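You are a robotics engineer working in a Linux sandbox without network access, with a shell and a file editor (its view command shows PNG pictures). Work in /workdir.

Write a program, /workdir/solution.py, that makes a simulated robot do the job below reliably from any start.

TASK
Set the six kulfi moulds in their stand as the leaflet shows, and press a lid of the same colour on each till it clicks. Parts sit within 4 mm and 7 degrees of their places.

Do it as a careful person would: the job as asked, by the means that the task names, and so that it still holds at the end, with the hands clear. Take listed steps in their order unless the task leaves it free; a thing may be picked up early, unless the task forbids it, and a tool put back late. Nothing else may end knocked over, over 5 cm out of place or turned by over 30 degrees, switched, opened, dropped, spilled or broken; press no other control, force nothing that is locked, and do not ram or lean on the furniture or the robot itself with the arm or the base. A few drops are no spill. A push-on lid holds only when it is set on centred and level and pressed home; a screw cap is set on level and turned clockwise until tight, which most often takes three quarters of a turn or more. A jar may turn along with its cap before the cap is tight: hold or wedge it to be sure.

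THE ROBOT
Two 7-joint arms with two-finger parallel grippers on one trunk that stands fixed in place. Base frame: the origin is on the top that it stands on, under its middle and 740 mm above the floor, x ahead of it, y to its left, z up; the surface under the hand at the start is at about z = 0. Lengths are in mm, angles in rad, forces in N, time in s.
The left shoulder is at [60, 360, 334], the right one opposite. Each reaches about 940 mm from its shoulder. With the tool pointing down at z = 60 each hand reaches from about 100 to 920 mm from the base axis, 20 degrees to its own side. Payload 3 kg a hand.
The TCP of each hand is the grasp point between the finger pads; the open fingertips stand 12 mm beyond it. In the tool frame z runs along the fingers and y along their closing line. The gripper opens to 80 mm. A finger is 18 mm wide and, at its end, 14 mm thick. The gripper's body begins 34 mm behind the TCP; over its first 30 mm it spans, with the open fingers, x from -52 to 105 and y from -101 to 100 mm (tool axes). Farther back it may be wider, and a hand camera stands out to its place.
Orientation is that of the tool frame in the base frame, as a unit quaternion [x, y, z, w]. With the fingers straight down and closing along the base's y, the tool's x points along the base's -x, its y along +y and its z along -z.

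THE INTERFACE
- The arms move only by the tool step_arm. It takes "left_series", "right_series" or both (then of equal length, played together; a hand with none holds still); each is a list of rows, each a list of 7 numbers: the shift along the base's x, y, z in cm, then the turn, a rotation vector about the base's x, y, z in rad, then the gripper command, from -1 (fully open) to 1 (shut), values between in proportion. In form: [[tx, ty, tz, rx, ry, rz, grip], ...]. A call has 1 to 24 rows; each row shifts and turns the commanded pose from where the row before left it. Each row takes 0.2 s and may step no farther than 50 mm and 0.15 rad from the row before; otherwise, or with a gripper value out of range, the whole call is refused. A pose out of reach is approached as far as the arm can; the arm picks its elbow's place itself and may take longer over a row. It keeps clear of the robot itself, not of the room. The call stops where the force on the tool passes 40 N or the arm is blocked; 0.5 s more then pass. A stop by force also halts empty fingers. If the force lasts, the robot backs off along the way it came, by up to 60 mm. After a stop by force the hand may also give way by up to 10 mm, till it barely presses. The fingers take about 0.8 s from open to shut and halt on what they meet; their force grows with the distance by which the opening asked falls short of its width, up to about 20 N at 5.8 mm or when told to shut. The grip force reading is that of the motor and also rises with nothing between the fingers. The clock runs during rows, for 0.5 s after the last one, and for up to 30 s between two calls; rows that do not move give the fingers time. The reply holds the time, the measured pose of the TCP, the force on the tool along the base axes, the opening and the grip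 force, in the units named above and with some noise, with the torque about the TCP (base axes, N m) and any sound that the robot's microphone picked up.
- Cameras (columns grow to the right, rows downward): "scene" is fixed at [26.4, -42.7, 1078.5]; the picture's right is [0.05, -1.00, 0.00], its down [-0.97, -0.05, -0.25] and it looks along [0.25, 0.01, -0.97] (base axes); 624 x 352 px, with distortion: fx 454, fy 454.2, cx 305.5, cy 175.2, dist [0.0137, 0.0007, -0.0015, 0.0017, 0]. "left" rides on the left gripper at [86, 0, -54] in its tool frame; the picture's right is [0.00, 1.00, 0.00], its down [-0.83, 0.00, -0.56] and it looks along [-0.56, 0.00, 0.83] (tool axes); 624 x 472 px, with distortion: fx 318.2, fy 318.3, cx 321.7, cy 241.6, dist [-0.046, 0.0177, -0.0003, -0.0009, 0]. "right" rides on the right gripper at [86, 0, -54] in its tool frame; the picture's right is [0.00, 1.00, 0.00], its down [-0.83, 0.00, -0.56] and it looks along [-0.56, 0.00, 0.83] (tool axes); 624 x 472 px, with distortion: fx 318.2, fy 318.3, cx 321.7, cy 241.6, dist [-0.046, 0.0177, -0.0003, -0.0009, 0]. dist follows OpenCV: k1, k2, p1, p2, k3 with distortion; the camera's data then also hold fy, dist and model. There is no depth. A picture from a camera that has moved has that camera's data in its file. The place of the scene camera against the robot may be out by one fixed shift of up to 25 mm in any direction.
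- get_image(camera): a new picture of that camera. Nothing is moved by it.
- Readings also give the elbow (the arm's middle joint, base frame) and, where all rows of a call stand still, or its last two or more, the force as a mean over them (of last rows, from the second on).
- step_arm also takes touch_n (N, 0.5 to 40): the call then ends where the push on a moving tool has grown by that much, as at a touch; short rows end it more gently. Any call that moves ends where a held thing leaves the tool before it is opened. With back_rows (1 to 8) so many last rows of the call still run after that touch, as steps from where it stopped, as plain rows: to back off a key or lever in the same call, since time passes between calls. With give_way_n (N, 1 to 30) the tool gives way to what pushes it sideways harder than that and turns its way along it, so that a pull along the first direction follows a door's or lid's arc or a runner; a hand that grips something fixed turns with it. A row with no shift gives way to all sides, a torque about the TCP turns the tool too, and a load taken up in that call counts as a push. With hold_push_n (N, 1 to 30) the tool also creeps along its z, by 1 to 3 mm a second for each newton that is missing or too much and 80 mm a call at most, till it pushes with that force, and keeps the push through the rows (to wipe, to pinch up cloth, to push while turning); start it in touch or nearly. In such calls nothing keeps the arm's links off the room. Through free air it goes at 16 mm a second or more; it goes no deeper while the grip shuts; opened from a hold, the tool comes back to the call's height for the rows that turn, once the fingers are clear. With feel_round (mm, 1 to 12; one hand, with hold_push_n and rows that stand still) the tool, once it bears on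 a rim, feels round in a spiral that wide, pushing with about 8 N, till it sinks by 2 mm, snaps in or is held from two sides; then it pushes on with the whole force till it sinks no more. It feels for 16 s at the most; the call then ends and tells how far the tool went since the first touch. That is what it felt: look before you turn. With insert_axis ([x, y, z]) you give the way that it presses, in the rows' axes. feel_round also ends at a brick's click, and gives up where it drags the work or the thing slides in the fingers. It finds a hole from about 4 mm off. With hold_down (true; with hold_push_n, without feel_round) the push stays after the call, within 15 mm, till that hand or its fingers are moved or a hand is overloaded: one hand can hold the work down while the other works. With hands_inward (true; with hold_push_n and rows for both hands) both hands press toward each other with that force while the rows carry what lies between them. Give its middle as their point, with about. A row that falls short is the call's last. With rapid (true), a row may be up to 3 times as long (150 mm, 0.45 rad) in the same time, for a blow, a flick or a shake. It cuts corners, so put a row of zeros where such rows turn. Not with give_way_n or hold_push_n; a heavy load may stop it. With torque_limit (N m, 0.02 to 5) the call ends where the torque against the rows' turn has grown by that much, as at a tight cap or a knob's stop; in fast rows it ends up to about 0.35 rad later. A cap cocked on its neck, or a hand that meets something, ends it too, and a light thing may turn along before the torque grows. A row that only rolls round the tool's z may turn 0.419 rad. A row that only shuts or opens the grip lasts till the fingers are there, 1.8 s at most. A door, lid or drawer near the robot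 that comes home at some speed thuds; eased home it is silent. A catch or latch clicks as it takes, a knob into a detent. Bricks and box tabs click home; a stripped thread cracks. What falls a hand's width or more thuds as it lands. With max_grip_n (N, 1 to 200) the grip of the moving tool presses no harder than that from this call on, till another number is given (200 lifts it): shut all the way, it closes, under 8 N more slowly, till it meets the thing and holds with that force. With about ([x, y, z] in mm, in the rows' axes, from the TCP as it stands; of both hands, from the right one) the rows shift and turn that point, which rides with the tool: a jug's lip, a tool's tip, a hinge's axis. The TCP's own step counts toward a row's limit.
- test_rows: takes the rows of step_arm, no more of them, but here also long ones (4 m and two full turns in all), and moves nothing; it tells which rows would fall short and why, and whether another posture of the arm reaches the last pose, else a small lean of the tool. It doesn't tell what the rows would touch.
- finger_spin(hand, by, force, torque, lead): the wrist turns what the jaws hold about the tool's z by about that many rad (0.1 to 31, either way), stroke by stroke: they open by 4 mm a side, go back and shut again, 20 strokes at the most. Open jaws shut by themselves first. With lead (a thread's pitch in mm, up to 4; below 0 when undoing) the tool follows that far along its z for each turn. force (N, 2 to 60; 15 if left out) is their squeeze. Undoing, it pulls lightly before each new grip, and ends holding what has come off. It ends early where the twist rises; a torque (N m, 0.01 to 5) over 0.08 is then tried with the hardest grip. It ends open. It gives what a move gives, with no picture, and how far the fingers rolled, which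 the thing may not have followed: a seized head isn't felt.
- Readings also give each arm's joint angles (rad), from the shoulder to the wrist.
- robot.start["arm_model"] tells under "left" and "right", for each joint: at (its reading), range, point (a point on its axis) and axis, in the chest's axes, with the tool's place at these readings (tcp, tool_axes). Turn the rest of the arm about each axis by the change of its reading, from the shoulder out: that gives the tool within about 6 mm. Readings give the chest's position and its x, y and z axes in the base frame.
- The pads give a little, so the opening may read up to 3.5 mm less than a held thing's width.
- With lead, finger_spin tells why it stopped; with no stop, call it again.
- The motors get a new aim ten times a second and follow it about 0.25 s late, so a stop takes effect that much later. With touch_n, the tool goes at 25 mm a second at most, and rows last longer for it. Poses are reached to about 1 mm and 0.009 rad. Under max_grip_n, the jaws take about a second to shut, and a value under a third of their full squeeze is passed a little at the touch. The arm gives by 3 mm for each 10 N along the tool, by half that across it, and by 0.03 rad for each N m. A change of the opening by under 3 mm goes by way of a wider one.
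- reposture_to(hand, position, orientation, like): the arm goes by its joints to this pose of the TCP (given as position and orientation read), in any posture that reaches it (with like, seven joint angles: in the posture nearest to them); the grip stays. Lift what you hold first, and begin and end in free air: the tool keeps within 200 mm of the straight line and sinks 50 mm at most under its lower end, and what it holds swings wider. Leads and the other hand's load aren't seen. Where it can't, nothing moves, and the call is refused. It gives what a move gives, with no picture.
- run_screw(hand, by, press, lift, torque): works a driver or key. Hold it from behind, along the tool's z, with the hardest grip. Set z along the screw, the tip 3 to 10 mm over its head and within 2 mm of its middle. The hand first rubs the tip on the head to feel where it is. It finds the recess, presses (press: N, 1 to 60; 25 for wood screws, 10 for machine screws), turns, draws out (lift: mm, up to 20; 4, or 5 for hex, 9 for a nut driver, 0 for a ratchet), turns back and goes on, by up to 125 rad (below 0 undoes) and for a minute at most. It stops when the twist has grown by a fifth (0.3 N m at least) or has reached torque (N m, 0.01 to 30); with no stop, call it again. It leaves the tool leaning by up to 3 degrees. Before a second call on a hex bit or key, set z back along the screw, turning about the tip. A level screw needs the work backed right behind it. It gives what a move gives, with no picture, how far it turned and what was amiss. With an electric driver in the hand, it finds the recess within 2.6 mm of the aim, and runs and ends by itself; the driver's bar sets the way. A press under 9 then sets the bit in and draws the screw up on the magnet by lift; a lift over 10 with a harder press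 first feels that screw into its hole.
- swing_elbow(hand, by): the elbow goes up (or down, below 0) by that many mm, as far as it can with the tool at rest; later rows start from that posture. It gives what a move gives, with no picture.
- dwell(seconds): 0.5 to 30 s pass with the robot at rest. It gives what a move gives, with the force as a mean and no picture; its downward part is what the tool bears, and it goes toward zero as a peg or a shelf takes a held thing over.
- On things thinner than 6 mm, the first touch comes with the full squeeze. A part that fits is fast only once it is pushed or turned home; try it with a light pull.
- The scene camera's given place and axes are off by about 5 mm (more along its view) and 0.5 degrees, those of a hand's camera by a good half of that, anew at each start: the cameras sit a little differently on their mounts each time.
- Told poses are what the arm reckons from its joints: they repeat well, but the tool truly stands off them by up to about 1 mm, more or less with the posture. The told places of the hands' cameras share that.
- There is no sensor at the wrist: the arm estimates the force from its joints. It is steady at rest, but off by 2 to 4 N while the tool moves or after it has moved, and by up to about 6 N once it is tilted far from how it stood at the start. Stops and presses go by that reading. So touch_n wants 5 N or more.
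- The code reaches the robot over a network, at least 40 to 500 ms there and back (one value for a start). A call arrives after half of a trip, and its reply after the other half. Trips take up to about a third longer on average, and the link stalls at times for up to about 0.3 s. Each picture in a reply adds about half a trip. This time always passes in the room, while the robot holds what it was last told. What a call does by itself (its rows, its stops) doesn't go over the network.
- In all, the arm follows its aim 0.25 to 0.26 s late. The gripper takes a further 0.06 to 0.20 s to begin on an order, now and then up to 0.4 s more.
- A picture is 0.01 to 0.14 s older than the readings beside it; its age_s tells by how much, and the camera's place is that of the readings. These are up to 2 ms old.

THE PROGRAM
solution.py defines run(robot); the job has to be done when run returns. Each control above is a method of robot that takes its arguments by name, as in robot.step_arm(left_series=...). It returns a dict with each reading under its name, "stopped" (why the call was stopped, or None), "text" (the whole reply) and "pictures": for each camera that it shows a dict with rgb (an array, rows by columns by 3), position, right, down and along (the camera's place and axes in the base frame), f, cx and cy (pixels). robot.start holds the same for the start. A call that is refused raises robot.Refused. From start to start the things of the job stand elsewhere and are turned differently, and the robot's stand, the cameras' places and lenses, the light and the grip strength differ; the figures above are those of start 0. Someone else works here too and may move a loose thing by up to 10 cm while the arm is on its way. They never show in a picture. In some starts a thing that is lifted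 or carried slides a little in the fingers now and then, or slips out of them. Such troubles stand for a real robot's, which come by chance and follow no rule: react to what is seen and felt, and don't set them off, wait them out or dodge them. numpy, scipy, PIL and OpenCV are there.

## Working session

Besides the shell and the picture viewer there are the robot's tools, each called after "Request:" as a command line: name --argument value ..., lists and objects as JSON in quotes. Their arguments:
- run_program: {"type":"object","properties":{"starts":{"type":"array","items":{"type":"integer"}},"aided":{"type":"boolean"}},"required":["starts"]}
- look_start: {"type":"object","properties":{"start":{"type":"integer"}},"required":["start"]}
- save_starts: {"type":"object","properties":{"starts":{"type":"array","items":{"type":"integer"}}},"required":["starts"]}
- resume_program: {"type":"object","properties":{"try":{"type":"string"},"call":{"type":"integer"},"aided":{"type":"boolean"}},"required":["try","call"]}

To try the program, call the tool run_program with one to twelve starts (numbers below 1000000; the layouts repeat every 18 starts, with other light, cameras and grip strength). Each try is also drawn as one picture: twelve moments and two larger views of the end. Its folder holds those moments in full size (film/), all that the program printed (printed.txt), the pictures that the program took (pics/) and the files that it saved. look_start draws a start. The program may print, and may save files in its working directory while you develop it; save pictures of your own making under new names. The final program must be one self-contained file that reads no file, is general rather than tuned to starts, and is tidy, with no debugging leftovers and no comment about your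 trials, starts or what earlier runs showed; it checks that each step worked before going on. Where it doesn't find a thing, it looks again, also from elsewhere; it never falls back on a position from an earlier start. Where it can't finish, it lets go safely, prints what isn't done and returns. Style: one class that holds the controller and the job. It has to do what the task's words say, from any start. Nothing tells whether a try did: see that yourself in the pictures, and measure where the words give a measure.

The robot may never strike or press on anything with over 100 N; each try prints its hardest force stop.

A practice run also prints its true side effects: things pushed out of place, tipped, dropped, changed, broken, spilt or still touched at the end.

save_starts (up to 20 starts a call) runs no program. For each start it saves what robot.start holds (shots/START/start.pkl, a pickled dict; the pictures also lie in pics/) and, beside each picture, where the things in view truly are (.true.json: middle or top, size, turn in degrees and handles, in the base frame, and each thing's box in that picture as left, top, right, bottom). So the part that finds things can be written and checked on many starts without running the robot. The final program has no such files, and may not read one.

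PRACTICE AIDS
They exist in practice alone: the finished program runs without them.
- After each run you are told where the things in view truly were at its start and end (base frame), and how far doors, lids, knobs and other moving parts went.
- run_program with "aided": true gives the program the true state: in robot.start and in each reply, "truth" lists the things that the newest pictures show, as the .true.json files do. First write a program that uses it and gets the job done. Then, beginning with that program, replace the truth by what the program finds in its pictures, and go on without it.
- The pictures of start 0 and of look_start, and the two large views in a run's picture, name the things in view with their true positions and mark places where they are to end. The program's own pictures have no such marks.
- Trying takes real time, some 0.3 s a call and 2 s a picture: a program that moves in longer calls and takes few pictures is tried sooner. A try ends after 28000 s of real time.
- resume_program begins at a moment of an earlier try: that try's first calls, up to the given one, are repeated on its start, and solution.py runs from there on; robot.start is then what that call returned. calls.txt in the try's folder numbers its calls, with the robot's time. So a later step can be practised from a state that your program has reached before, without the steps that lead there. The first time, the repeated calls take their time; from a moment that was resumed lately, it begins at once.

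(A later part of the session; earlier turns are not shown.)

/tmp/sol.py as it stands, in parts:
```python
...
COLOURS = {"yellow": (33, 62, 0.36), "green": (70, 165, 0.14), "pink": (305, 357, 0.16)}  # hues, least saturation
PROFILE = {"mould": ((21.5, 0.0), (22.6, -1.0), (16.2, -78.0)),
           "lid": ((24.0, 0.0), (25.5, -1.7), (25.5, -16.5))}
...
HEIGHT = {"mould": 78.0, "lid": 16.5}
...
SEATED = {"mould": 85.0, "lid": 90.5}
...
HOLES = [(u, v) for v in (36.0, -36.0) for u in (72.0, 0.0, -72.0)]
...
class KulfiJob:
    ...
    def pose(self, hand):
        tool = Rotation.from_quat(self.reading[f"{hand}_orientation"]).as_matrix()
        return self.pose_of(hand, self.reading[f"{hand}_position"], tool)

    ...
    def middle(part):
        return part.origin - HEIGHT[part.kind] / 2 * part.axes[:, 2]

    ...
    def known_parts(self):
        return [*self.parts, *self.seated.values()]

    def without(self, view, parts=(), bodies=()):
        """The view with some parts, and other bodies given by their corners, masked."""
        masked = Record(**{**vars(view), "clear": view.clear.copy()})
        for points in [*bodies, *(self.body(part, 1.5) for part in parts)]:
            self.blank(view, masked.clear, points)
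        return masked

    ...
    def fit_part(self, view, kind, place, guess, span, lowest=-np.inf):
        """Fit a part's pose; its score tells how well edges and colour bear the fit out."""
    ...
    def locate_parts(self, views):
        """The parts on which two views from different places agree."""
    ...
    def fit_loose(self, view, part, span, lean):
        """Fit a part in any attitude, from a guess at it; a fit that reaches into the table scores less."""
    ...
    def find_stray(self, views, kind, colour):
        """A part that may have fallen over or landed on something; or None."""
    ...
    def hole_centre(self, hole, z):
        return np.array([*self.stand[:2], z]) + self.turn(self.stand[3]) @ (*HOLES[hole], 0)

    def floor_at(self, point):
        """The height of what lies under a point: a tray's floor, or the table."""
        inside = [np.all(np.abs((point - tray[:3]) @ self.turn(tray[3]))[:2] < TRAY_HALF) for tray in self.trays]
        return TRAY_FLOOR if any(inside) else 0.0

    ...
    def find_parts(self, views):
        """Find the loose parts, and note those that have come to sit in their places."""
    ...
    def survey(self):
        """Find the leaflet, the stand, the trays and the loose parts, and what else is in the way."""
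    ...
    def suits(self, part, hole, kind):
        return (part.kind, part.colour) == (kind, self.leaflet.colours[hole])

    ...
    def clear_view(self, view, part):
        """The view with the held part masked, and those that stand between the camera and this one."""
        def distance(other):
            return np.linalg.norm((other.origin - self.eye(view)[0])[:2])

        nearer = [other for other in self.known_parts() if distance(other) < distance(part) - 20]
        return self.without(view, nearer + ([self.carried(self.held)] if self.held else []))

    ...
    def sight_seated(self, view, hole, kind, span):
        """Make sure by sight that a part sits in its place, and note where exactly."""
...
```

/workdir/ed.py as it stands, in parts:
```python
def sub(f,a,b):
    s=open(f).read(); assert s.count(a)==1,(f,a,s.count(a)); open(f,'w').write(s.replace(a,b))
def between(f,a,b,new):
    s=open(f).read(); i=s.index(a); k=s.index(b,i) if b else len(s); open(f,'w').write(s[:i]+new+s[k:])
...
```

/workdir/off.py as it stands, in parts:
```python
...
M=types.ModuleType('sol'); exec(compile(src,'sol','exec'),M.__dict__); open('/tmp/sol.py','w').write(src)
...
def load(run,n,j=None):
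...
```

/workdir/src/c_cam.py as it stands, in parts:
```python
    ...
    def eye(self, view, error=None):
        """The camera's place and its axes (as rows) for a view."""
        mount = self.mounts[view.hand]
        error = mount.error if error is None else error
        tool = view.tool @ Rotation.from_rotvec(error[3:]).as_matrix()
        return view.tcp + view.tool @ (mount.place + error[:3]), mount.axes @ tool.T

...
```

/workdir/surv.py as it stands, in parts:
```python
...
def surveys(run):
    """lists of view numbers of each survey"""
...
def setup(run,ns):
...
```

```bash
cd /workdir && cat src/g_survey.py src/h_job.py
```

```text
    # ------------------------------------------------------------------ getting to know the table

    def look_round(self):
        """Pictures from high over the table, from other places each time."""
        shift = [(0, 0, 0), (-30, 70, 0), (25, -50, 0), (-45, -90, -0.1)][self.surveys % 4]
        self.surveys += 1
        views = []
        for hand in sorted(SIDE, key=lambda hand: SIDE[hand] * self.pose(hand)[1]):
            self.park(hand)
        for hand in SIDE:
            for x, y, pitch in np.add(VIEWPOINTS, shift):
                self.move(hand, [self.viewpoint(hand, x, min(y, 450), pitch)])
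                view = self.look(hand)
                carrying = self.held and self.held.hand == hand
                views.append(self.without(view, [self.carried(self.held)] if carrying else []))
            self.park(hand)
        return views

    def note_stand(self, values):
        """Keep the stand's pose, and move the parts that sit in it along."""
        stand = np.array([values[0], values[1], STAND_TOP, values[3]])
        for part in self.seated.values():
            part.origin = stand[:3] + self.turn(stand[3] - self.stand[3]) @ (part.origin - self.stand[:3])
        self.stand = stand

    def find_stand(self, views):
        """Its back row stays the one that it was, and is at first the far one."""
        heading = -np.pi / 2 if self.stand is None else self.stand[3]
        fits = [self.find_level(view, self.filled_stand_edges, STAND_TOP, 2.0, heading) for view in views]
        best = max(fits, key=lambda fit: fit.support * fit.seen)
        if best.support * best.seen < 0.45:
            raise self.Setback("the stand isn't to be seen")
        self.note_stand(best.values)

    def find_trays(self, views):
        stand, fits = self.block(self.stand, np.add(STAND_HALF, 4)), []
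        for view in (self.without(view, self.known_parts(), [stand]) for view in views):
            fits.append(self.find_level(view, self.tray_edges, TRAY_RIM, 0.3))
            fits += [self.fit(view, self.tray_edges, self.level_place, tray, (5, 5, 0.3, 0.03)) for tray in self.trays]
        self.trays = []
        for fit in sorted(fits, key=lambda fit: -fit.support * fit.seen):
            apart = all(np.linalg.norm((fit.values - tray)[:2]) > 170 for tray in self.trays)
            if apart and fit.support > 0.45 and fit.seen > 0.5:
                self.trays.append(fit.values)

    def calibrate(self, hand):
        """Look at the stand with the wrist turned three ways, which shows how the camera sits."""
        self.park(OTHER[hand])
        views, world = [], self.obstacles(hand)
        for twist in (1.5, 0.0, -1.5):
            yaw = self.azimuth(hand, self.stand) + SIDE[hand] * twist
            poses = [np.array([*self.stand[:2], z, yaw, pitch, 0.0]) for z in (190, 240, 300) for pitch in (0.0, 0.4)]
            self.travel(hand, [[pose] for pose in poses if self.trouble(hand, world, [pose], 80.0) < 2.0])
            views.append(self.look(hand))
        for span in ((10, 10, 10, 0.03), (3, 3, 3, 0.01), (2, 2, 1, 0.01)):
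            fits = [(view, self.fit(view, self.stand_edges, self.level_place, self.stand, span)) for view in views]
            if min(fit.support for _, fit in fits) < 0.45:
                self.mounts[hand].error = np.zeros(6)
                raise self.Setback("the stand isn't where it was")
            (x, y, yaw), misfit = self.adjust_mount(hand, fits)
            self.note_stand((x, y, STAND_TOP, yaw))
        if misfit > 0.6:
            self.mounts[hand].error = np.zeros(6)
            raise self.Setback(f"the {hand} camera's views of the stand disagree")
        self.mounts[hand].known = True

    def find_parts(self, views):
        """Find the loose parts, and note those that have come to sit in their places."""
        self.parts = self.locate_parts([self.without(view, self.seated.values()) for view in views])
        for kind, colour in itertools.product(PROFILE, COLOURS):
            for _ in range(2 - sum((part.kind, part.colour) == (kind, colour)
                                   for part in filter(None, [*self.known_parts(), self.held]))):
                stray = self.find_stray([self.without(view, self.known_parts()) for view in views], kind, colour)
                self.parts += [stray] if stray else []
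        for hole, part in itertools.product(range(len(HOLES)), self.parts):
            miss = part.origin - self.hole_centre(hole, SEATED[part.kind])
            if (np.linalg.norm(miss[:2]) < 7 and abs(miss[2]) < 9 and part.colour == self.leaflet.colours[hole]
                    and (part.kind == "mould" or hole in self.clicked)):
                part.origin, part.axes = part.origin - miss, np.eye(3)
                self.seated[hole, part.kind] = part
        self.parts = [part for part in self.parts if not any(part is other for other in self.seated.values())]

    def survey(self):
        """Find the leaflet, the stand, the trays and the loose parts, and what else is in the way."""
        views = self.look_round()
        leaflets = [leaflet for leaflet in map(self.read_leaflet, views) if leaflet and leaflet.support > 0.5
                    and sorted(leaflet.colours) == sorted(2 * list(COLOURS))]
        self.leaflet = max(leaflets, key=lambda leaflet: leaflet.support * leaflet.seen, default=self.leaflet)
        if not self.leaflet:
            raise self.Setback("the leaflet can't be read")
        views = [self.without(view, bodies=[self.leaflet_points()]) for view in views]
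        self.find_stand([view for view in views if self.eye(view)[1][2, 2] < -0.98])
        for hand in SIDE:
            if not self.mounts[hand].known:
                self.calibrate(hand)
        self.find_parts(views)
        self.find_trays(views)
        for part in self.parts:
            level = self.floor_at(part.origin) + HEIGHT[part.kind]
            if part.axes[2, 2] > 0.99 and abs(part.origin[2] - level) < 5:
                part.origin[2] = level
        self.clutter[:] = True
        for view in views:
            self.carve_clutter(view)

    # ------------------------------------------------------------------ a part in the fingers

    def held_place(self, pose, hold):
        """A held part's origin and axes.

        The hold is its origin's offset from the TCP in its own axes, then the tool's pitch and roll
        at which it is upright.
        """
        axes = self.tool_axes(pose) @ self.tool_axes((0, 0, 0, 0, *hold[3:])).T
        return pose[:3] + axes @ hold[:3], axes

    def hold_of(self, pose, part):
        """The hold that the fingers get on a part when they shut at this pose."""
        x, _, z = part.axes[:, 2] @ self.tool_axes(pose)
        hold = np.array([0.0, 0.0, 0.0, np.arctan2(x, -z), 0.0])
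        hold[:3] = (part.origin - pose[:3]) @ self.held_place(pose, hold)[1] * (1, 0, 1)
        return hold

    def carried(self, load, pose=None):
        origin, axes = self.held_place(self.pose(load.hand) if pose is None else pose, load.hold)
        return Record(kind=load.kind, colour=load.colour, origin=origin, axes=axes)

    def pose_for(self, hold, origin, yaw):
        """The tool's pose that has a held part upright with its origin here."""
        return np.array([*(origin - self.turn(yaw) @ hold[:3]), yaw, *hold[3:]])

    def fingertips(self, pose):
        """The height of the lower fingertip at a pose."""
        return pose[2] - np.abs(self.tool_axes(pose)[2]) @ (9, 40, 12)

    def holds(self):
        return self.held is not None and abs(self.gap(self.held.hand) - 2 * RADIUS[self.held.kind] + 4) < 9

    def check_hold(self):
        if not self.holds():
            raise self.Setback(f"the {self.held.colour} {self.held.kind} isn't in the fingers")

    def measure_hold(self, view):
        """See how the part sits in the fingers; tell whether that is about as it was thought to."""
        def fit(guess, span):
            return self.fit(view, lambda eye: self.part_edges(load.kind, eye),
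                            lambda hold: self.held_place(pose, hold), guess, span)

        self.check_hold()
        load, pose = self.held, self.pose_of(view.hand, view.tcp, view.tool)
        view = Record(**{**vars(view), "clear": np.ones_like(view.clear)})  # its rim shows against the fingers
        narrow, wide = (1.5, 0.7, 1.5, 0.02, 0.01), (6, 1, 6, 0.12, 0.02)
        best = fit(load.hold, narrow)
        for pitch, slide in itertools.product((0.0, -0.2, 0.2, -0.4, 0.4, -0.6, 0.6), (0.0, -9.0, 9.0)):
            other = fit(fit(load.hold + (0, 0, slide, pitch, 0), wide).values, narrow)
            best = other if other.support > best.support + 0.05 + 0.2 * abs(pitch) else best
            if best.support > 0.45:
                break
        if best.support < 0.35:
            load.misses += 1
            if load.misses > MISSES:  # it is only on its way to be put down
                return True
            raise self.Setback(f"the {load.colour} {load.kind} sits oddly in the fingers")
        change, load.hold = best.values - load.hold, best.values
        return np.linalg.norm(change[:3]) < 5 and abs(change[3]) < 0.1

    def let_go(self, lift):
        """Open the fingers a little and draw the hand straight up."""
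        hand, self.held = self.held.hand, None
        self.set_fingers(hand, self.gap(hand) + 11)
        self.move(hand, [self.pose(hand) + lift * RISE], step=25.0)
        return hand

    # ------------------------------------------------------------------ fetching

    def setting_options(self, hand, world, kind, hole, hold):
        """Ways to bring a part with this hold down on its place: (cost, poses from the first look to the end)."""
        target, options = self.hole_centre(hole, SEATED[kind]), []
        for yaw in self.yaws(hand, target):
            seated = self.pose_for(hold, target, yaw)
            poses = [seated + 92 * RISE, seated]
            if kind == "lid":  # first a little beyond, where the camera sees the rim past the lid
                beyond = (58 - 15 * hold[3]) * np.array([np.cos(yaw), np.sin(yaw), 0, 0, 0, 0])
                poses = [seated + 35 * RISE + beyond, seated + 65 * RISE, seated]
            options.append((self.trouble(hand, world, poses, 2 * RADIUS[kind] + 10), poses))
        return options

    def grasps(self, hand, part, pitch):
        """Poses with the fingers across a part's axis, and pitched against it by this much: (cost, pose)."""
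        axis, floor = part.axes[:, 2], max(self.body(part)[:, 2].min(), self.floor_at(part.origin))
        lean = Rotation.align_vectors([axis], [UP])[0].as_matrix()
        leeway = 7.0 if self.lying(part) else 14.0  # by which the fingers may stay higher, to miss a tray's rim
        depths = [GRIP_DEPTH[part.kind], *([45.0] if part.kind == "mould" and abs(pitch) >= 1.5 else [])]
        for depth, yaw in itertools.product(depths, np.arctan2(axis[1], axis[0]) + np.radians(np.arange(0, 360, 10))):
            pose = self.pose_of(hand, part.origin - depth * axis, lean @ self.tool_axes((0, 0, 0, yaw, pitch, 0)))
            if abs(pose[4]) < 1.05 and abs(pose[5]) < 0.4:
                cost = 0.4 * abs(pitch) + 0.4 * abs(pose[4]) + 3 * abs(pose[5]) + 0.02 * (depth - depths[0])
                cost += 2.0 * (pitch in CROSS_PITCHES)
                over_floor, over_rim = (z - self.fingertips(pose) for z in (floor + 2, TRAY_RIM + 1.5))
                if over_floor < leeway:
                    yield cost, pose + max(0.0, over_floor) * RISE
                if 0 < over_rim < leeway and (abs(pitch) < 0.25 or self.lying(part)):
                    yield cost + 1.5, pose + over_rim * RISE

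    def grasp_options(self, part, hole):
        """Ways to take a part such that it can be set on its place too, the best first: (hand, poses)."""
        found = []
        for hand in SIDE:
            world = self.obstacles(hand, but=[part, self.seated.get((hole, "mould"))])
            options = []
            for pitch in PITCHES + (CROSS_PITCHES if part.axes[2, 2] < 0.95 else ()):
                setting = None
                for cost, grasp in self.grasps(hand, part, pitch):
                    hover = np.r_[grasp[:2], max(HOVER[part.kind], grasp[2] + 70), grasp[3:]]
                    cost += self.trouble(hand, world, [grasp, (grasp + hover) / 2, hover], OPENING[part.kind])
                    if cost < np.inf:
                        setting = setting or self.setting_options(hand, world, part.kind, hole,
                                                                  self.hold_of(grasp, part))
                        cost += min(2.5, *(0.5 * option[0] for option in setting))
                        cost += self.screening(hand, world, hover, part) + max(0, -SIDE[hand] * grasp[1]) / 120
                        options.append((cost, [hover, grasp]))
            found += [(cost, hand, poses) for cost, poses in self.best_few(options)]
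        return [(hand, poses) for _, hand, poses in sorted(found, key=lambda option: option[0])]

    def suits(self, part, hole, kind):
        return (part.kind, part.colour) == (kind, self.leaflet.colours[hole])

    def approach(self, kind, hole):
        """Bring a hand over a part that suits this hole; tell the part, the hand and its poses there and below."""
        colour = self.leaflet.colours[hole]
        parts = [part for part in self.parts if self.suits(part, hole, kind)]
        for part in sorted(parts, key=lambda part: np.linalg.norm(part.origin - self.stand[:3])):
            for hand, poses in self.grasp_options(part, hole):
                self.grip[hand] = 1 - OPENING[kind] / 40
                if self.try_travel(hand, poses):
                    return part, hand, poses
        raise self.Setback(f"no loose {colour} {kind} is {'within reach' if parts else 'to be seen'}")

    def clear_view(self, view, part):
        """The view with the held part masked, and those that stand between the camera and this one."""
        def distance(other):
            return np.linalg.norm((other.origin - self.eye(view)[0])[:2])

        nearer = [other for other in self.known_parts() if distance(other) < distance(part) - 20]
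        return self.without(view, nearer + ([self.carried(self.held)] if self.held else []))

    def at_height(self, view, part, z):
        """Slide a fitted part along a steep line of sight to the height at which it has to be."""
        ray = part.origin - self.eye(view)[0]
        if ray[2] < -0.6 * np.linalg.norm(ray):
            part.origin = part.origin + ray * (z - part.origin[2]) / ray[2]
        return part

    def sight(self, view, part, first):
        """Bring a loose part's pose up to date from a near view; tell how far it has shifted and tilted.

        The first look is from above, and also makes sure of its colour.
        """
        view, span = self.clear_view(view, part), (8, 8, 4) if first else (3, 3, 1)
        seen = self.fit_loose(view, self.fit_loose(view, part, span, 0.03 * span[0]), (1, 1, 1), 0.03)
        if first and seen.score < 0.55:
            other = self.fit_loose(view, self.fit_any_way(view, part.kind, self.middle(part))[0], (1, 1, 1), 0.03)
            seen = other if other.score > max(seen.score + 0.1, 0.55) and other.seen > 0.6 else seen
        if part.axes[2, 2] > 0.999:
            level = self.fit_part(view, part.kind, self.upright_place, part.origin, span)
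            z = self.floor_at(level.origin) + HEIGHT[part.kind]
            if level.score > seen.score - 0.14:
                seen = self.at_height(view, level, z) if abs(level.origin[2] - z) < 3.0 else level
        if seen.support < 0.35 or first and (seen.score < 0.35 or seen.colour != part.colour):
            raise self.Setback(f"the {part.colour} {part.kind} isn't where it was")
        shift, tilt = seen.origin - part.origin, np.linalg.norm(seen.axes[:, 2] - part.axes[:, 2])
        part.origin, part.axes = seen.origin, seen.axes
        return shift, tilt

    def fetch(self, kind, hole):
        """Take up a part of the colour that belongs in this hole."""
        for _ in range(3):
            part, hand, (hover, grasp) = self.approach(kind, hole)
            view = self.look(hand)
            shift, tilt = self.sight(view, part, first=True)
            if np.linalg.norm(shift) < 4 and tilt < 0.1:
                break
        upside_down = kind == "lid" and self.hollowness(view, part) > 0.15
        self.move(hand, [grasp + np.r_[shift, 0, 0, 0]], step=20.0, touch_n=9)
        if np.linalg.norm(self.sight(self.look(hand), part, first=False)[0][:2]) > 3.5:
            raise self.Setback(f"the {part.colour} {kind} has shifted")
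        self.grasp(hand, part)
        self.parts = [other for other in self.parts if other is not part]
        self.held.misses = MISSES if upside_down else 0
        pose = self.pose(hand)
        self.move(hand, [np.r_[pose[:2], hover[2], pose[3:]]], step=25.0)
        self.check_hold()
        if upside_down and abs(self.held.hold[3]) < 0.7:
            self.hand_over()

    def grasp(self, hand, part):
        """Shut the fingers on a part, and make sure by their gap that they have it and nothing else."""
        self.set_fingers(hand, 0.0)
        if not -10 < self.gap(hand) - 2 * RADIUS[part.kind] < 1.2:
            raise self.Setback(f"the fingers didn't shut on the {part.colour} {part.kind} as they should")
        self.held = Record(kind=part.kind, colour=part.colour, hand=hand, misses=0,
                           hold=self.hold_of(self.pose(hand), part))

    def hand_over(self):
        """Turn the held lid over: the other hand takes it from the opposite side, with its fingers crosswise."""
        def face_other_hand(hand, tcp, pitch):
            tool = self.tool_axes((0, 0, 0, SIDE[hand] * np.pi / 2, np.pi / 2 + pitch, np.pi / 4))
            if not self.swing(hand, tcp, tool, MEETING_POSTURE[hand]):
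                raise self.Setback("the hands can't meet")

        giver, taker = self.held.hand, OTHER[self.held.hand]
        aside = np.array([0.0, SIDE[giver], 0.0, 0.0, 0.0, 0.0])
        self.park(giver)
        self.set_fingers(taker, OPENING["lid"])
        face_other_hand(giver, np.array(MEETING), self.held.hold[3])
        self.measure_hold(self.look(giver))
        lid = self.turned_over(self.carried(self.held))
        tcp = lid.origin - GRIP_DEPTH["lid"] * lid.axes[:, 2]
        face_other_hand(taker, tcp - 130 * aside[:3], 0.0)
        self.move(taker, [np.r_[tcp, self.pose(taker)[3:]]], step=20.0, touch_n=9)
        self.grasp(taker, lid)
        self.set_fingers(giver, OPENING["lid"])
        self.move(giver, [self.pose(giver) + 130 * aside], step=20.0)
        self.park(giver)
        self.park(taker)
        self.check_hold()

    # ------------------------------------------------------------------ carrying

    def carry(self, options):
        """Carry the held part to the start of the best of the options(); give the view from there, or None."""
        for _ in range(4):
            hand = self.held.hand
            if not any(self.try_travel(hand, poses) for _, poses in self.best_few(options(), 8)):
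                return None
            view = self.look(hand)
            if self.measure_hold(view):
                return view
        raise self.Setback(f"the {self.held.colour} {self.held.kind} keeps sliding in the fingers")

    def carry_to(self, hole):
        load = self.held
        world = self.obstacles(load.hand, but=[self.seated.get((hole, "mould"))])
        return self.carry(lambda: self.setting_options(load.hand, world, load.kind, hole, load.hold))

    def free_spots(self, hand, world):
        """Roomy patches of the table within easy reach, well apart from each other."""
        spots = SPACE[:, :, 0][(np.abs(SPACE[:, :, 0, 0] - 430) < 200) & (np.abs(SPACE[:, :, 0, 1]) < 500)]
        low = np.vstack([world.points[world.points[:, 2] < 150], world.clutter])
        room = KDTree(low[:, :2]).query(spots[:, :2])[0]
        worth = np.minimum(room, 110) - 0.2 * np.linalg.norm(spots - (440, SIDE[hand] * 150, 0), axis=1)
        chosen = []
        for k in np.argsort(-worth):
            if room[k] > 45 and len(chosen) < 8 and all(np.linalg.norm(spots[k] - spot) > 80 for spot in chosen):
                chosen.append(spots[k])
        return chosen

    def resting_pose(self, load, spot, yaw, pitch):
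        """The tool's pose that has a held part over a spot, with it or the fingers just short of touching."""
        pose = self.pose_for(np.r_[load.hold[:3], pitch, load.hold[4]], spot, yaw)
        lowest = min(self.body(self.carried(load, pose))[:, 2].min(), self.fingertips(pose))
        return pose + (self.floor_at(spot) + 4 - lowest) * RISE

    def resting_options(self, world, load):
        """Ways to bring a held part down on a free patch of the table: (cost, poses)."""
        for spot, tilt in itertools.product(self.free_spots(load.hand, world), RESTS[load.kind]):
            for yaw in self.yaws(load.hand, spot)[::2]:
                down = self.resting_pose(load, spot, yaw, load.hold[3] - np.copysign(tilt, load.hold[3]))
                poses = [down + 100 * RISE, down + 50 * RISE, down]
                yield self.trouble(load.hand, world, poses, self.gap(load.hand) + 14, load) + 4 * tilt, poses

    def put_down(self):
        """Leave the held part in the open, as upright as the hand allows, where it can be taken anew."""
        load, hand = self.held, self.held.hand
        world = self.obstacles(hand)
        if not self.carry(lambda: self.resting_options(world, load)):
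            raise self.Setback(f"there is no room to put the {load.colour} {load.kind} down")
        down = self.resting_pose(load, self.carried(load).origin, *self.pose(hand)[3:5])
        self.move(hand, [down + 8 * RISE], step=20.0, touch_n=9)
        self.glide(hand, [down - 7 * RISE], step=3.0, touch_n=6)
        part = self.carried(load)
        if not self.lying(part):
            part.origin[2], part.axes = self.floor_at(part.origin) + HEIGHT[part.kind], np.eye(3)
        self.parts.append(part)
        self.let_go(100.0)

    # ------------------------------------------------------------------ setting

    def sight_stand(self, view):
        """Bring the stand's pose up to date from a near view."""
        view = self.without(view, [*self.known_parts(), self.carried(self.held)])
        fit = self.fit(view, self.stand_edges, self.level_place, self.stand, (6, 6, 0.3, 0.04))
        if fit.support < 0.5:
            raise self.Setback("the stand isn't where it was")
        self.note_stand(fit.values)

    def sight_seated(self, view, hole, kind, span):
        """Make sure by sight that a part sits in its place, and note where exactly."""
        centre = self.hole_centre(hole, SEATED[kind])
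        part = self.seated.pop((hole, kind), Record(origin=centre))
        view = self.clear_view(view, part)
        seen = self.fit_part(view, kind, self.upright_place, np.r_[part.origin[:2], centre[2]], span,
                             STAND_TOP + 4 - SEATED["mould"])
        if (seen.score < 0.35 or seen.colour != self.leaflet.colours[hole] or abs(seen.origin[2] - centre[2]) > 4
                or np.linalg.norm((self.at_height(view, seen, centre[2]).origin - centre)[:2]) > 5):
            raise self.Setback(f"the {self.leaflet.colours[hole]} {kind} isn't seen to sit in its place")
        self.seated[hole, kind] = seen

    def seat_mould(self, view, hole):
        """Lower the held mould into its hole till it stands on the floor of the stand."""
        self.sight_stand(view)
        hand, hold = self.held.hand, self.held.hold
        seated = self.pose_for(hold, self.hole_centre(hole, SEATED["mould"]), self.pose(hand)[3])
        self.move(hand, [seated + 85 * RISE])
        self.settle(hand, seated + 47 * RISE, 0.8)
        self.glide(hand, [seated - 3 * RISE], step=5.0, touch_n=7)
        if self.pose(hand)[2] > seated[2] + 10:
            self.held.misses += 1
            raise self.Setback("the mould met something on its way into the hole")
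        self.sight_seated(self.look(self.let_go(80.0)), hole, "mould", (3, 3, 3))

    def press_lid(self, view, hole):
        """Centre the held lid on its mould and press it on till it clicks; without a click, lift it again."""
        self.sight_seated(view, hole, "mould", (4, 4, 0.05))
        hand, home = self.held.hand, np.r_[self.seated[hole, "mould"].origin[:2], SEATED["lid"]]
        self.move(hand, [self.pose_for(self.held.hold, home + 16 * UP, self.pose(hand)[3])], step=15.0)
        self.measure_hold(self.look(hand))
        seated = self.pose_for(self.held.hold, home, self.pose(hand)[3])
        self.settle(hand, seated + 14 * RISE, 0.35)
        self.heard.clear()
        self.glide(hand, [np.r_[self.pose(hand)[:2], seated[2] - 6, self.pose(hand)[3:]]], step=2.0, touch_n=14)
        if any("snap" in sound or "click" in sound for sound in self.heard):
            self.clicked.add(hole)
            self.sight_seated(self.look(self.let_go(65.0)), hole, "lid", (3, 3, 3))
        else:
            self.held.misses += 1
            self.failures.append((hand, self.pose(hand)))
            self.move(hand, [self.pose(hand) + 45 * RISE], step=15.0)
            self.measure_hold(self.look(hand))

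    # ------------------------------------------------------------------ the job

    def draw_back(self):
        """Open the hands that hold nothing, and take both up from the work."""
        if not self.holds():
            self.held = None
        for hand in SIDE:
            pose = self.pose(hand)
            if not (self.held and self.held.hand == hand):
                self.set_fingers(hand, min(80.0, max(self.gap(hand) + 10, 60.0)))
            if pose[2] < 170:
                self.glide(hand, [np.r_[pose[:2], 175.0, pose[3:]]], step=25.0)

    def do_step(self, hole, kind):
        """Fetch a part and set it in its place, taking it anew if the first hold doesn't allow that."""
        if self.held and not self.suits(self.held, hole, kind):
            self.put_down()
        for _ in range(5):
            if not self.held:
                self.fetch(kind, hole)
            view = self.carry_to(hole) if self.held.misses < MISSES else None
            if view:
                (self.seat_mould if kind == "mould" else self.press_lid)(view, hole)
            else:
                self.put_down()
            if (hole, kind) in self.seated:
                return
        raise self.Setback(f"the {kind} won't go into its place")

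    def undone(self):
        """The steps that are left, in the leaflet's order."""
        return [(hole, kind) for kind in PROFILE for hole in range(len(HOLES)) if (hole, kind) not in self.seated]

    def next_step(self, setbacks):
        """Within a row the order is free: first what is in the hand or lies on the stand, last what gave trouble."""
        def rank(step):
            on_stand = any(self.suits(part, *step) and self.middle(part)[2] > STAND_TOP + 4 for part in self.parts)
            return not (self.held and self.suits(self.held, *step)), setbacks[step], not on_stand

        hole, kind = self.undone()[0]
        return min((step for step in self.undone() if (step[0] // 3, step[1]) == (hole // 3, kind)), key=rank)

    def work(self):
        """Do the steps in their order; after a setback, look over the table again."""
        setbacks, surveyed = Counter(), False
        while self.undone() and setbacks[self.next_step(setbacks)] < TRIES:
            step = self.next_step(setbacks)
            try:
                if surveyed:
                    self.do_step(*step)
                else:
                    self.draw_back()
                    self.survey()
                    surveyed = True
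            except (self.Setback, self.robot.Refused) as setback:
                print(f"At the {step[1]} of the {PLACES[step[0]]} hole: {setback}.")
                self.failures += [(hand, self.pose(hand)) for hand in SIDE]
                setbacks[step] += 1
                surveyed = False

    def run(self):
        for hand in SIDE:
            pose = self.pose(hand)
            self.glide(hand, [np.r_[pose[:2], max(pose[2], HIGH + 10), pose[3:]]])
        self.work()
        with suppress(self.Setback, self.robot.Refused):
            self.draw_back()
            if self.held:
                self.put_down()
        for hand in SIDE:
            with suppress(self.Setback, self.robot.Refused):
                self.park(hand)
        left = [f"the {kind} of the {PLACES[hole]} hole" for hole, kind in self.undone()]
        print(f"Not done: {', '.join(left)}." if left else "All six moulds are in the stand with their lids on.")


def run(robot):
    KulfiJob(robot).run()
```

```bash
cd /workdir && cat ed.py off.py t58.py t59.py t48.py debug_tail.py; ls runs | tail -40
```

```text
def sub(f,a,b):
    s=open(f).read(); assert s.count(a)==1,(f,a,s.count(a)); open(f,'w').write(s.replace(a,b))
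def between(f,a,b,new):
    s=open(f).read(); i=s.index(a); k=s.index(b,i) if b else len(s); open(f,'w').write(s[:i]+new+s[k:])
H,B,C,D,T,P,S,J=['/workdir/src/%s.py'%n for n in 'a_head b_arms c_cam d_parts e_table f_plan g_survey h_job'.split()]
import pickle,glob,types,numpy as np,cv2,time
from scipy.spatial.transform import Rotation
np.set_printoptions(precision=2,suppress=True,linewidth=200)
src=''.join(open(f).read() for f in sorted(glob.glob('/workdir/src/*.py')))
M=types.ModuleType('sol'); exec(compile(src,'sol','exec'),M.__dict__); open('/tmp/sol.py','w').write(src)
def job(start):
    s=pickle.load(open(f'/workdir/shots/{start}/start.pkl','rb')) if isinstance(start,int) else start
    r=types.SimpleNamespace(start=s)
    if '__init__' in M.KulfiJob.__dict__: return M.KulfiJob(r)
    j=M.KulfiJob(); j.robot=r
    j.pose=lambda h:(np.array(s[h+'_position']),Rotation.from_quat(s[h+'_orientation']).as_matrix())
    j.mounts={h:j.set_up_camera(h) for h in M.HANDS}
    return j
def survey(i):
    j=job(i); D=pickle.load(open(glob.glob(f'/workdir/runs/*_start{i}/survey.pkl')[0],'rb'))
    V={k:j.make_view(d['hand'],d['pic'],d['pose'][0],80) for k,d in D.items()}
    T={}
    for d in D.values():
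        for t in d['truth']: T[(t['name'],round(t['centre'][0]/8),round(t['centre'][1]/8))]=t
    return j,V,list(T.values()),D
def draw(j,view,fits,k=2,crop=None):
    im=cv2.resize((np.clip(view.rgb,0,1)*255).astype(np.uint8),None,fx=k,fy=k,interpolation=cv2.INTER_CUBIC)
    for f in fits:
        if not hasattr(f,'local'): continue
        o,a=f.place
        for p,w in zip(j.project(view,o+f.local@a.T),f.weight):
            cv2.circle(im,tuple(np.round((p+.5)*k-.5).astype(int)),1,(0,255,255) if w>.3 else (255,0,0),-1)
    if crop is not None:
        c=((crop[0]+.5)*k).astype(int); r=crop[1]*k; im=np.pad(im,((r,r),(r,r),(0,0))); im=im[c[1]:c[1]+2*r,c[0]:c[0]+2*r]
    return im[...,::-1]
def calib(j,V,st):
    out={}
    for h in M.HANDS:
        g=list(st)
        for it in range(3):
            fits=[(V[k],j.fit(V[k],j.stand_edges,j.level_place,g,(6,6,4,.03) if it==0 else (2,2,1,.01))) for k in V if k.startswith(h[0].upper()+'c')]
            p,res=j.adjust_mount(h,fits); g=[*p[:2],46,p[2]]
        out[h]=(p,res,fits)
    return out
def load(run,n,j=None):
    d=pickle.load(open(f'/workdir/runs/{run}/view{n:03d}.pkl','rb'))
    if j is None:
        j=job(0)
        for k,v in d['state'].items(): setattr(j,k,v)
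    j.reading=d['reading']; h=d['hand']
    v=j.make_view(h,d['pic'],j.pose(h)[:3],j.gap(h)); v.truth=d['truth']
    return j,v
# replay recorded lid fits (hold, seated, sight) with the old and the new edge model
import off,types,glob,re,os,copy,pickle,numpy as np
from multiprocessing import Pool
old=types.ModuleType('old'); exec(''.join(open(f).read() for f in sorted(glob.glob('src_v2/*.py'))),old.__dict__)
def work(a):
    run,n,what,c=a
    j,v=off.load(run,n)
    k=old.KulfiJob.__new__(old.KulfiJob); k.__dict__=j.__dict__
    out=[]
    if what=='hold':
        if not j.held or j.held.kind!='lid' or not j.holds(): return None
        h0=j.held.hold.copy()
        for o in (k,j):
            j.held.hold=h0.copy(); j.held.misses=0
            try: o.measure_hold(v); out.append(j.held.hold.copy())
            except Exception: out.append(np.full(5,np.nan))
        return a,h0,out
    if what=='seated':
        hole=int(np.argmin([np.linalg.norm((j.hole_centre(h,0)-c)[:2]) for h in range(6)]))
        centre=j.hole_centre(hole,90.5); vv=j.clear_view(v,off.M.Record(origin=centre))
        for o in (k,j):
            s=o.fit_part(vv,'lid',o.upright_place,centre,(3,3,3),46+4-85); out.append(np.r_[s.origin,s.score])
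        return a,np.r_[j.seated[hole,'mould'].origin[:2],90.5],out
    if not j.parts: return None
    p=min(j.parts,key=lambda p:np.linalg.norm(j.middle(p)-c))
    first=j.pose(v.hand)[2]>p.origin[2]+45
    o0,a0=p.origin.copy(),p.axes.copy()
    for o in (k,j):
        p.origin,p.axes=o0.copy(),a0.copy()
        try: o.sight(v,p,first); out.append(np.r_[p.origin,p.axes[:,2]])
        except Exception as e: out.append(np.full(6,np.nan))
    return a,np.r_[o0,a0[:,2]],out
if __name__=='__main__':
    jobs=[]
    for r in sorted(glob.glob('runs/01[24567]_*')):
        L=open(r+'/log.txt').read().split('\n'); b_=os.path.basename(r); drop=r[5:8] in('012','014')
        for a,b in zip(L,L[1:]):
            m=re.search(r'look (\d+)',a)
            if m: last=int(m.group(1)); new=True
            m=re.search(r'fetchsight lid \w+ \[([^]]*)\]',b)
            if m and new: new=False; jobs.append((b_,last,'sight',np.array(m.group(1).split(),float)[:3]))
            m=re.search(r'sight_seated lid \w+ \[([^]]*)\]',b)
            if m and not drop: jobs.append((b_,last,'seated',np.array(m.group(1).split(),float)[:3]))
            if ' hold [' in b and not drop: jobs.append((b_,last,'hold',None))
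    print(len(jobs))
    with Pool(2) as p: R=[r for r in p.map(work,jobs) if r]
    pickle.dump(R,open('/tmp/cmp.pkl','wb'))
import pickle,numpy as np
np.set_printoptions(precision=2,suppress=True,linewidth=200)
R=pickle.load(open('/tmp/cmp.pkl','rb'))
for what in('hold','seated','sight'):
    r=[x for x in R if x[0][2]==what]; print(what,len(r))
    for m in(0,1):
        n=len(r[0][1]); d=np.array([x[2][m][:n]-x[1] for x in r])
        print('  ',m,'fails',np.isnan(d[:,0]).sum(),'mean',np.nanmedian(d,0),'p95',np.nanpercentile(np.abs(d),95,axis=0),'max',np.nanmax(np.abs(d),0), *(['score',np.percentile([x[2][m][3] for x in r],[0,5,50])] if what=='seated' else []))
    d=np.array([x[2][1]-x[2][0] for x in r]); print('   new-old',np.nanmedian(d,0),np.nanpercentile(np.abs(d),95,axis=0))
    for x in r:
        a,b=x[2]
        if np.isnan(a[0])!=np.isnan(b[0]) or np.abs(a-b)[:3].max()>(1.2 if what!='seated' else 2.5) or what!='seated' and np.abs(a-b)[3:].max()>.04: print('     ',x[0][:2],x[1],a,b)
from surv import *
import sys
for run in sys.argv[1:]:
    ss=surveys(run)
    for ns in ss[1:6:2]:
        j,V,T=setup(run,ns); j.look_round=lambda:V
        j.survey()
        T=[t for t in T if 'mould' in t['name']]
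        K=j.known_parts()
        def d(p,t): return np.linalg.norm(j.middle(p)-t['centre']) if p.colour in t['name'] and ('lid' in t['name'])==(p.kind=='lid') else 999
        miss=[(t['name'],t['centre'],t['tilt']) for t in T if min(d(p,t) for p in K)>12]
        false=[(p.kind,p.colour,p.origin.round()) for p in j.parts if min(d(p,t) for t in T)>12]
        print(run,ns[0],len(j.parts),len(j.seated),'tilted',sum(p.axes[2,2]<.99 for p in j.parts),'miss',miss,'false',false,flush=True)


import pickle, time, traceback, functools
np.set_printoptions(precision=2, suppress=True, linewidth=200)
class Dbg(KulfiJob):
    n = 0
    def log(self, *a):
        with open('log.txt', 'a') as f: print(f"[{self.reading['time_s']:6.1f}]", *a, file=f)
    def send(self, hand, rows, **o):
        r = super().send(hand, rows, **o)
        self.log('send', hand, len(rows), o, self.pose(hand), 'F', self.reading[hand+'_force'], 'gap', self.gap(hand), self.reading.get('heard') or '', r or '')
        return r
    def in_reach(self, hand, goals):
        r = super().in_reach(hand, goals)
        if not r: self.log('not in reach', hand, np.array(goals).tolist())
        return r
    def look(self, hand):
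        r = self.robot.get_image(camera=hand); p = r['pictures'][hand]
        self.n += 1; self.truth = r.get('truth')
        state = {k: getattr(self, k) for k in ('stand', 'trays', 'held', 'mounts', 'parts', 'seated', 'leaflet', 'clutter', 'grip')}
        pickle.dump(dict(hand=hand, pic=p, reading={k: v for k, v in self.reading.items() if k != 'pictures'}, truth=self.truth, state=state), open(f'view{self.n:03d}.pkl', 'wb'))
        self.log('look', self.n, hand)
        if self.truth:
            c = self.pose(hand)[:3]
            for t in self.truth:
                if 'mould' in t['name'] and (np.hypot(*(c[:2] - t['centre'][:2])) < 40 or t['tilt'] > 5): self.log('    truth', t['name'], t['centre'], t['foot_top_z'], 'tilt', t['tilt'])
        return self.make_view(hand, p, self.pose(hand)[:3], self.gap(hand))
    def fit_part(self, view, kind, *a, **k):
        r = super().fit_part(view, kind, *a, **k)
        who = traceback.extract_stack()[-2].name
        if who == '<listcomp>': who = traceback.extract_stack()[-3].name
        if who == 'fit_loose': who = ''.join(f.name for f in traceback.extract_stack()[-4:-2])
        if 'find_' not in who: self.log('   ', who, kind, r.colour, r.values, r.origin if len(r.values) > 3 else '', 'sup %.2f score %.2f seen %.2f' % (r.support, r.score, r.seen))
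        return r
    def measure_hold(self, view):
        r = super().measure_hold(view); self.log('    hold', self.held.hold, r); return r
    def swing(self, hand, *a):
        r = super().swing(hand, *a); self.log('swing', hand, r, self.pose(hand), self.reading[hand + '_joint angles'], self.reading[hand + '_elbow'], self.reading.get('stopped') or ''); return r
    def put_down(self):
        self.log('put_down'); return super().put_down()
    def draw_back(self):
        self.log('draw_back'); return super().draw_back()
    def note_stand(self, v):
        super().note_stand(v); self.log('    stand', self.stand)
    def survey(self):
        t = time.time()
        try: super().survey()
        finally: self.log('survey', round(time.time() - t), [(p.kind, p.colour, p.origin.round().astype(int).tolist(), *([p.axes[:, 2]] if p.axes[2, 2] < .999 else [])) for p in self.parts], self.trays, [m.error * [1, 1, 1, 1e3, 1e3, 1e3] for m in self.mounts.values()])
    def do_step(self, *a):
        self.log('==== step', a); return super().do_step(*a)

class Timed:
    def __init__(s, r): s.r = r; s.t = {}; s.start = r.start; s.Refused = r.Refused
    def __getattr__(s, k):
        def f(**a):
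            t = time.time()
            try: return getattr(s.r, k)(**a)
            finally: s.t[k] = round(s.t.get(k, 0) + time.time() - t, 2)
        return f

def run(robot):
    t = time.time(); robot = Timed(robot); j = Dbg(robot)
    try: j.run()
    finally: print('real', round(time.time() - t), robot.t, 'cpu', round(time.process_time()), 'views', j.n)
013_start0
014_start0
014_start14
014_start15
014_start17
014_start3
014_start6
015_start1
015_start13
015_start16
015_start2
015_start5
015_start9
016_start30
016_start31
016_start32
016_start33
016_start34
016_start35
016_start40
016_start41
016_start42
016_start43
017_start44
017_start45
017_start46
017_start47
017_start48
017_start49
017_start50
017_start51
017_start52
017_start53
017_start54
017_start55
018_start54
019_start54
020_start54
021_start54
022_start54
```

```bash
cd /workdir && cat > t60.py <<'EOF'
# for each recorded first look at a lid: loose and level fits with the new model
import off,glob,re,os,pickle,numpy as np
from multiprocessing import Pool
def work(a):
    run,n,c=a
    j,v=off.load(run,n)
    if not j.parts: return None
    p=min(j.parts,key=lambda p:np.linalg.norm(j.middle(p)-c))
    first=j.pose(v.hand)[2]>p.origin[2]+45
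    if p.axes[2,2]<=.999: return None
    view,span=j.clear_view(v,p),(8,8,4) if first else (3,3,1)
    seen=j.fit_loose(view,j.fit_loose(view,p,span,.03*span[0]),(1,1,1),.03)
    level=j.fit_part(view,p.kind,j.upright_place,p.origin,span)
    tt=None
    if v.truth:
        t=min((t for t in v.truth if 'mould' in t['name']),key=lambda t:np.linalg.norm(j.middle(p)-t['centre'])); tt=t['tilt']
    return run,n,p.kind,first,seen.score,level.score,np.arccos(seen.axes[2,2]),seen.origin[2],level.origin[2],j.floor_at(level.origin)+off.M.HEIGHT[p.kind],tt
if __name__=='__main__':
    jobs=[]
    for r in sorted(glob.glob('runs/01[24567]_*')):
        L=open(r+'/log.txt').read().split('\n'); b_=os.path.basename(r)
        for a,b in zip(L,L[1:]):
            m=re.search(r'look (\d+)',a)
            if m: last=int(m.group(1)); new=True
            m=re.search(r'fetchsight (lid) \w+ \[([^]]*)\]',b)
            if m and new: new=False; jobs.append((b_,last,np.array(m.group(2).split(),float)[:3]))
    print(len(jobs))
    with Pool(2) as p: R=[r for r in p.map(work,jobs) if r]
    pickle.dump(R,open('/tmp/t60.pkl','wb'))
    for r in R:
        if r[4]-r[5]>.08 or r[6]>.15: print(*[round(x,2) if isinstance(x,float) else x for x in r])
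    print(np.percentile([r[5] for r in R if r[3]],[0,1,5,25,50]))
EOF
time python t60.py
```

```text
450
012_start6 167 lid True 0.9 0.7881062 0.05 15.34 15.64 16.5 0
014_start0 99 lid True 0.87 0.66429216 0.1 14.99 15.72 16.5 0
014_start14 91 lid True 0.8 0.63119864 0.13 18.75 19.21 20.5 0
014_start14 103 lid True 0.94 0.7912247 0.06 15.84 15.99 16.5 None
014_start14 129 lid True 0.79 0.70356184 0.12 18.94 20.07 20.5 None
014_start14 145 lid False 0.72 0.6151538 0.03 18.47 17.73 16.5 None
014_start14 160 lid True 0.66 0.4279309 0.24 21.43 19.33 16.5 171
014_start3 78 lid True 0.81 0.73184735 0.12 18.41 19.81 20.5 0
015_start1 104 lid True 0.88 0.75350636 0.08 14.68 15.6 16.5 0
015_start13 142 lid True 0.81 0.6876701 0.12 19.35 19.64 20.5 0
015_start13 162 lid True 0.93 0.7990545 0.06 15.66 15.96 16.5 0
015_start9 139 lid True 0.71 0.5122498 0.24 28.45 20.55 20.5 165
015_start9 140 lid True 0.73 0.4794877 0.39 23.77 20.14 20.5 165
015_start9 141 lid False 0.28 0.19821866 0.15 19.54 19.88 20.5 165
015_start9 150 lid True 0.69 0.4973142 0.36 23.21 18.07 20.5 165
015_start9 151 lid True 0.63 0.5828414 0.29 19.39 19.6 20.5 165
015_start9 152 lid False 0.36 0.25015014 0.15 20.01 19.49 20.5 165
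015_start9 161 lid True 0.82 0.5207185 0.25 28.37 19.04 20.5 165
016_start30 54 lid True 0.83 0.65215874 0.09 15.02 15.83 16.5 None
016_start30 78 lid True 0.85 0.7095465 0.07 15.25 15.83 16.5 None
016_start30 94 lid True 0.97 0.805206 0.07 15.4 15.93 16.5 None
016_start33 45 lid True 0.79 0.69921553 0.12 18.52 20.24 20.5 None
016_start33 50 lid True 0.71 0.5870835 0.14 19.6 19.65 20.5 None
016_start33 65 lid True 0.74 0.6023448 0.12 19.95 19.76 20.5 None
016_start35 64 lid True 0.83 0.72975725 0.12 17.73 19.13 20.5 None
016_start35 69 lid True 0.79 0.6504773 0.12 19.91 19.52 20.5 None
016_start35 84 lid True 0.93 0.8245326 0.06 19.56 20.19 20.5 None
016_start41 54 lid True 0.77 0.6467047 0.12 19.98 19.72 20.5 None
016_start41 101 lid True 0.88 0.7826065 0.06 15.64 16.06 16.5 None
017_start46 67 lid True 0.79 0.61618805 0.13 19.22 19.42 20.5 None
017_start49 69 lid True 0.9 0.78901565 0.05 15.05 15.3 16.5 None
017_start49 74 lid True 0.92 0.8268641 0.05 15.72 16.03 16.5 None
017_start50 39 lid True 0.85 0.73334587 0.13 19.08 19.78 20.5 None
017_start53 44 lid True 0.77 0.6298233 0.13 18.41 19.19 20.5 None
017_start53 72 lid True 0.83 0.639062 0.08 19.18 19.8 20.5 None
017_start54 39 lid True 0.73 0.63893396 0.08 15.59 16.25 16.5 None
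017_start55 64 lid True 0.79 0.6818596 0.13 19.85 20.11 20.5 None
017_start55 69 lid True 0.92 0.8048747 0.04 15.24 15.55 16.5 None
[0.39 0.41 0.58 0.74 0.82]
real	0m52.414s
user	1m38.249s
sys	0m5.206s
```

```bash
cd /workdir && python - <<'EOF'
from ed import *
sub(J,"            if level.score > seen.score - 0.14:\n","            if level.score > seen.score - (0.25 if seen.axes[2, 2] > 0.985 else 0.14):\n")
between(S,"    def find_parts(self, views):","    def survey(self):",'''    def find_parts(self, views):
        """Find the loose parts, and note those that have come to sit in their places."""
        for hole, view in itertools.product(self.clicked, views):
            if (hole, "lid") not in self.seated:
                with suppress(self.Setback):
                    self.sight_seated(view, hole, "lid", (3, 3, 1))
        self.parts = self.locate_parts([self.without(view, self.seated.values()) for view in views])
        for kind, colour in itertools.product(PROFILE, COLOURS):
            for _ in range(2 - sum((part.kind, part.colour) == (kind, colour)
                                   for part in filter(None, [*self.known_parts(), self.held]))):
                stray = self.find_stray([self.without(view, self.known_parts()) for view in views], kind, colour)
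                self.parts += [stray] if stray else []
        for hole, part in itertools.product(range(len(HOLES)), self.parts):
            miss = part.origin - self.hole_centre(hole, SEATED["mould"])
            if self.suits(part, hole, "mould") and np.linalg.norm(miss[:2]) < 7 and abs(miss[2]) < 9:
                part.origin, part.axes = part.origin - miss, np.eye(3)
                self.seated[hole, "mould"] = part
        self.parts = [part for part in self.parts if not any(part is other for other in self.seated.values())]

''')
EOF
grep -n "Setback\|isn't seen" runs/017_start53/printed.txt; cat surv.py; grep -n "survey\|==== step" runs/017_start53/log.txt | cut -c1-150 | tail -20
```

```text
1:At the lid of the front middle hole: the green lid isn't seen to sit in its place.
from off import *
import re
def surveys(run):
    """lists of view numbers of each survey"""
    out=[];cur=[]
    L=open(f'runs/{run}/log.txt').read().split('\n'); last=None
    for l in L:
        m=re.search(r'send (\w+) \d+ \S+ \[(.*?)\]',l)
        if m: last=np.array(m.group(2).split(),float)
        m=re.search(r' look (\d+)',l)
        if m:
            if last is not None and last[2]>340: cur.append(int(m.group(1)))
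            else: cur=[]
            if len(cur)==8: out.append(cur); cur=[]
        if ' survey ' in l: cur=[]
    return out
def setup(run,ns):
    j,_=load(run,ns[-1])
    d=pickle.load(open(f'runs/{run}/view{20:03d}.pkl','rb'))
    if not j.mounts['left'].known: j.mounts=d['state']['mounts']
    j.clutter=np.ones(M.SPACE.shape[:3],bool)
    V=[];T=[]
    for n in ns:
        _,v=load(run,n,j)
        if j.held and j.held.hand==v.hand: v=j.without(v,[j.carried(j.held)])
        V.append(v)
        for t in v.truth or []:
            if not any(t['name']==u['name'] and np.linalg.norm(np.subtract(t['centre'],u['centre']))<15 for u in T): T.append(t)
    return j,V,T
if __name__=='__main__':
    for r in sorted(glob.glob('runs/010_*')): print(r,[s[0] for s in surveys(r[5:])])
142:[ 188.8] ==== step (4, 'mould')
166:[ 218.3] ==== step (5, 'mould')
190:[ 245.1] ==== step (0, 'lid')
221:[ 282.6] ==== step (1, 'lid')
247:[ 316.1] ==== step (2, 'lid')
308:[ 351.4] ==== step (3, 'lid')
368:[ 385.0] ==== step (4, 'lid')
491:[ 454.8] survey 99 [('lid', 'pink', [331, -420, 20])] [array([ 359.88, -324.97,   13.32,   -1.56]), array([360.94, 223.86,  13.17,  -1.58])] [arra
492:[ 454.8] ==== step (5, 'lid')
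557:[ 507.7] ==== step (4, 'lid')
582:[ 536.9] survey 60 [] [array([ 359.76, -323.72,   13.5 ,   -1.57]), array([358.97, 224.56,  13.42,  -1.57])] [array([ 2.87,  0.91, -0.93,  0.68, -
583:[ 536.9] ==== step (4, 'lid')
639:[ 582.7] survey 57 [] [array([ 359.75, -323.75,   13.57,   -1.57]), array([360.19, 225.58,  13.09,  -1.58])] [array([ 2.87,  0.91, -0.93,  0.68, -
640:[ 582.7] ==== step (4, 'lid')
661:[ 625.5] survey 46 [] [array([ 360.99, -322.68,   12.87,   -1.57]), array([360.59, 223.75,  13.25,  -1.58])] [array([ 2.87,  0.91, -0.93,  0.68, -
662:[ 625.5] ==== step (4, 'lid')
685:[ 666.7] survey 37 [] [array([ 361.38, -324.42,   12.74,   -1.56]), array([360.4 , 224.04,  13.44,  -1.58])] [array([ 2.87,  0.91, -0.93,  0.68, -
686:[ 666.7] ==== step (4, 'lid')
709:[ 705.8] survey 37 [] [array([ 359.84, -323.84,   13.25,   -1.57]), array([360.99, 223.81,  13.03,  -1.58])] [array([ 2.87,  0.91, -0.93,  0.68, -
710:[ 705.8] ==== step (4, 'lid')
```

```bash
cd /workdir && cat > t61.py <<'EOF'
from surv import *
import copy
from contextlib import suppress
for run in ['017_start53','017_start44','017_start47','017_start49','017_start55','017_start48']:
    for ns in surveys(run)[1:4]:
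        j,V,T=setup(run,ns)
        out=[]
        for hole in range(6):
            if (hole,'mould') not in j.seated: continue
            keep=dict(j.seated); had=(hole,'lid') in keep; ok=''
            for v in V:
                j.seated=dict(keep); j.seated.pop((hole,'lid'),None)
                try: j.sight_seated(v,hole,'lid',(3,3,1)); ok+='%d'%min(9,j.seated[hole,'lid'].score*10)
                except j.Setback: ok+='.'
            j.seated=keep
            out.append(f"{hole}{'L' if had else '-'}:{ok}")
        print(run,ns[0],*out,flush=True)
EOF
python t61.py
```

```text
017_start53 64 0L:.66.5675 1L:.66..87. 2L:666..56. 3L:.66.4875 4-:.66..66. 5-:........
017_start53 77 0L:.56.6596 1L:577.5975 2L:6766.66. 3L:.55.5586 4-:566.4675 5L:5666.65.
017_start53 85 0L:576.7677 1L:68856786 2L:66765766 3L:.56.6467 4-:69665685 5L:6676596.
017_start44 25 0-:........ 1-:........
017_start44 43 0-:........ 1-:........ 2-:334..4.. 3-:.45.443.
017_start44 59 0-:........ 1-:........ 2-:....4... 3-:54...43. 5-:....4...
017_start47 51 0L:.77.5887 1L:.66.7986 2-:......4. 3-:.4...... 4-:........ 5-:........
017_start49 25 0-:.......3 1-:........
017_start55 41 0-:....4... 1-:........ 2-:.....44. 3-:.3...... 4-:........ 5-:........
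017_start48 60 0L:.66.699. 1L:.76..78. 2L:6565.66. 3L:.66.877. 4-:........ 5-:4..3....
```

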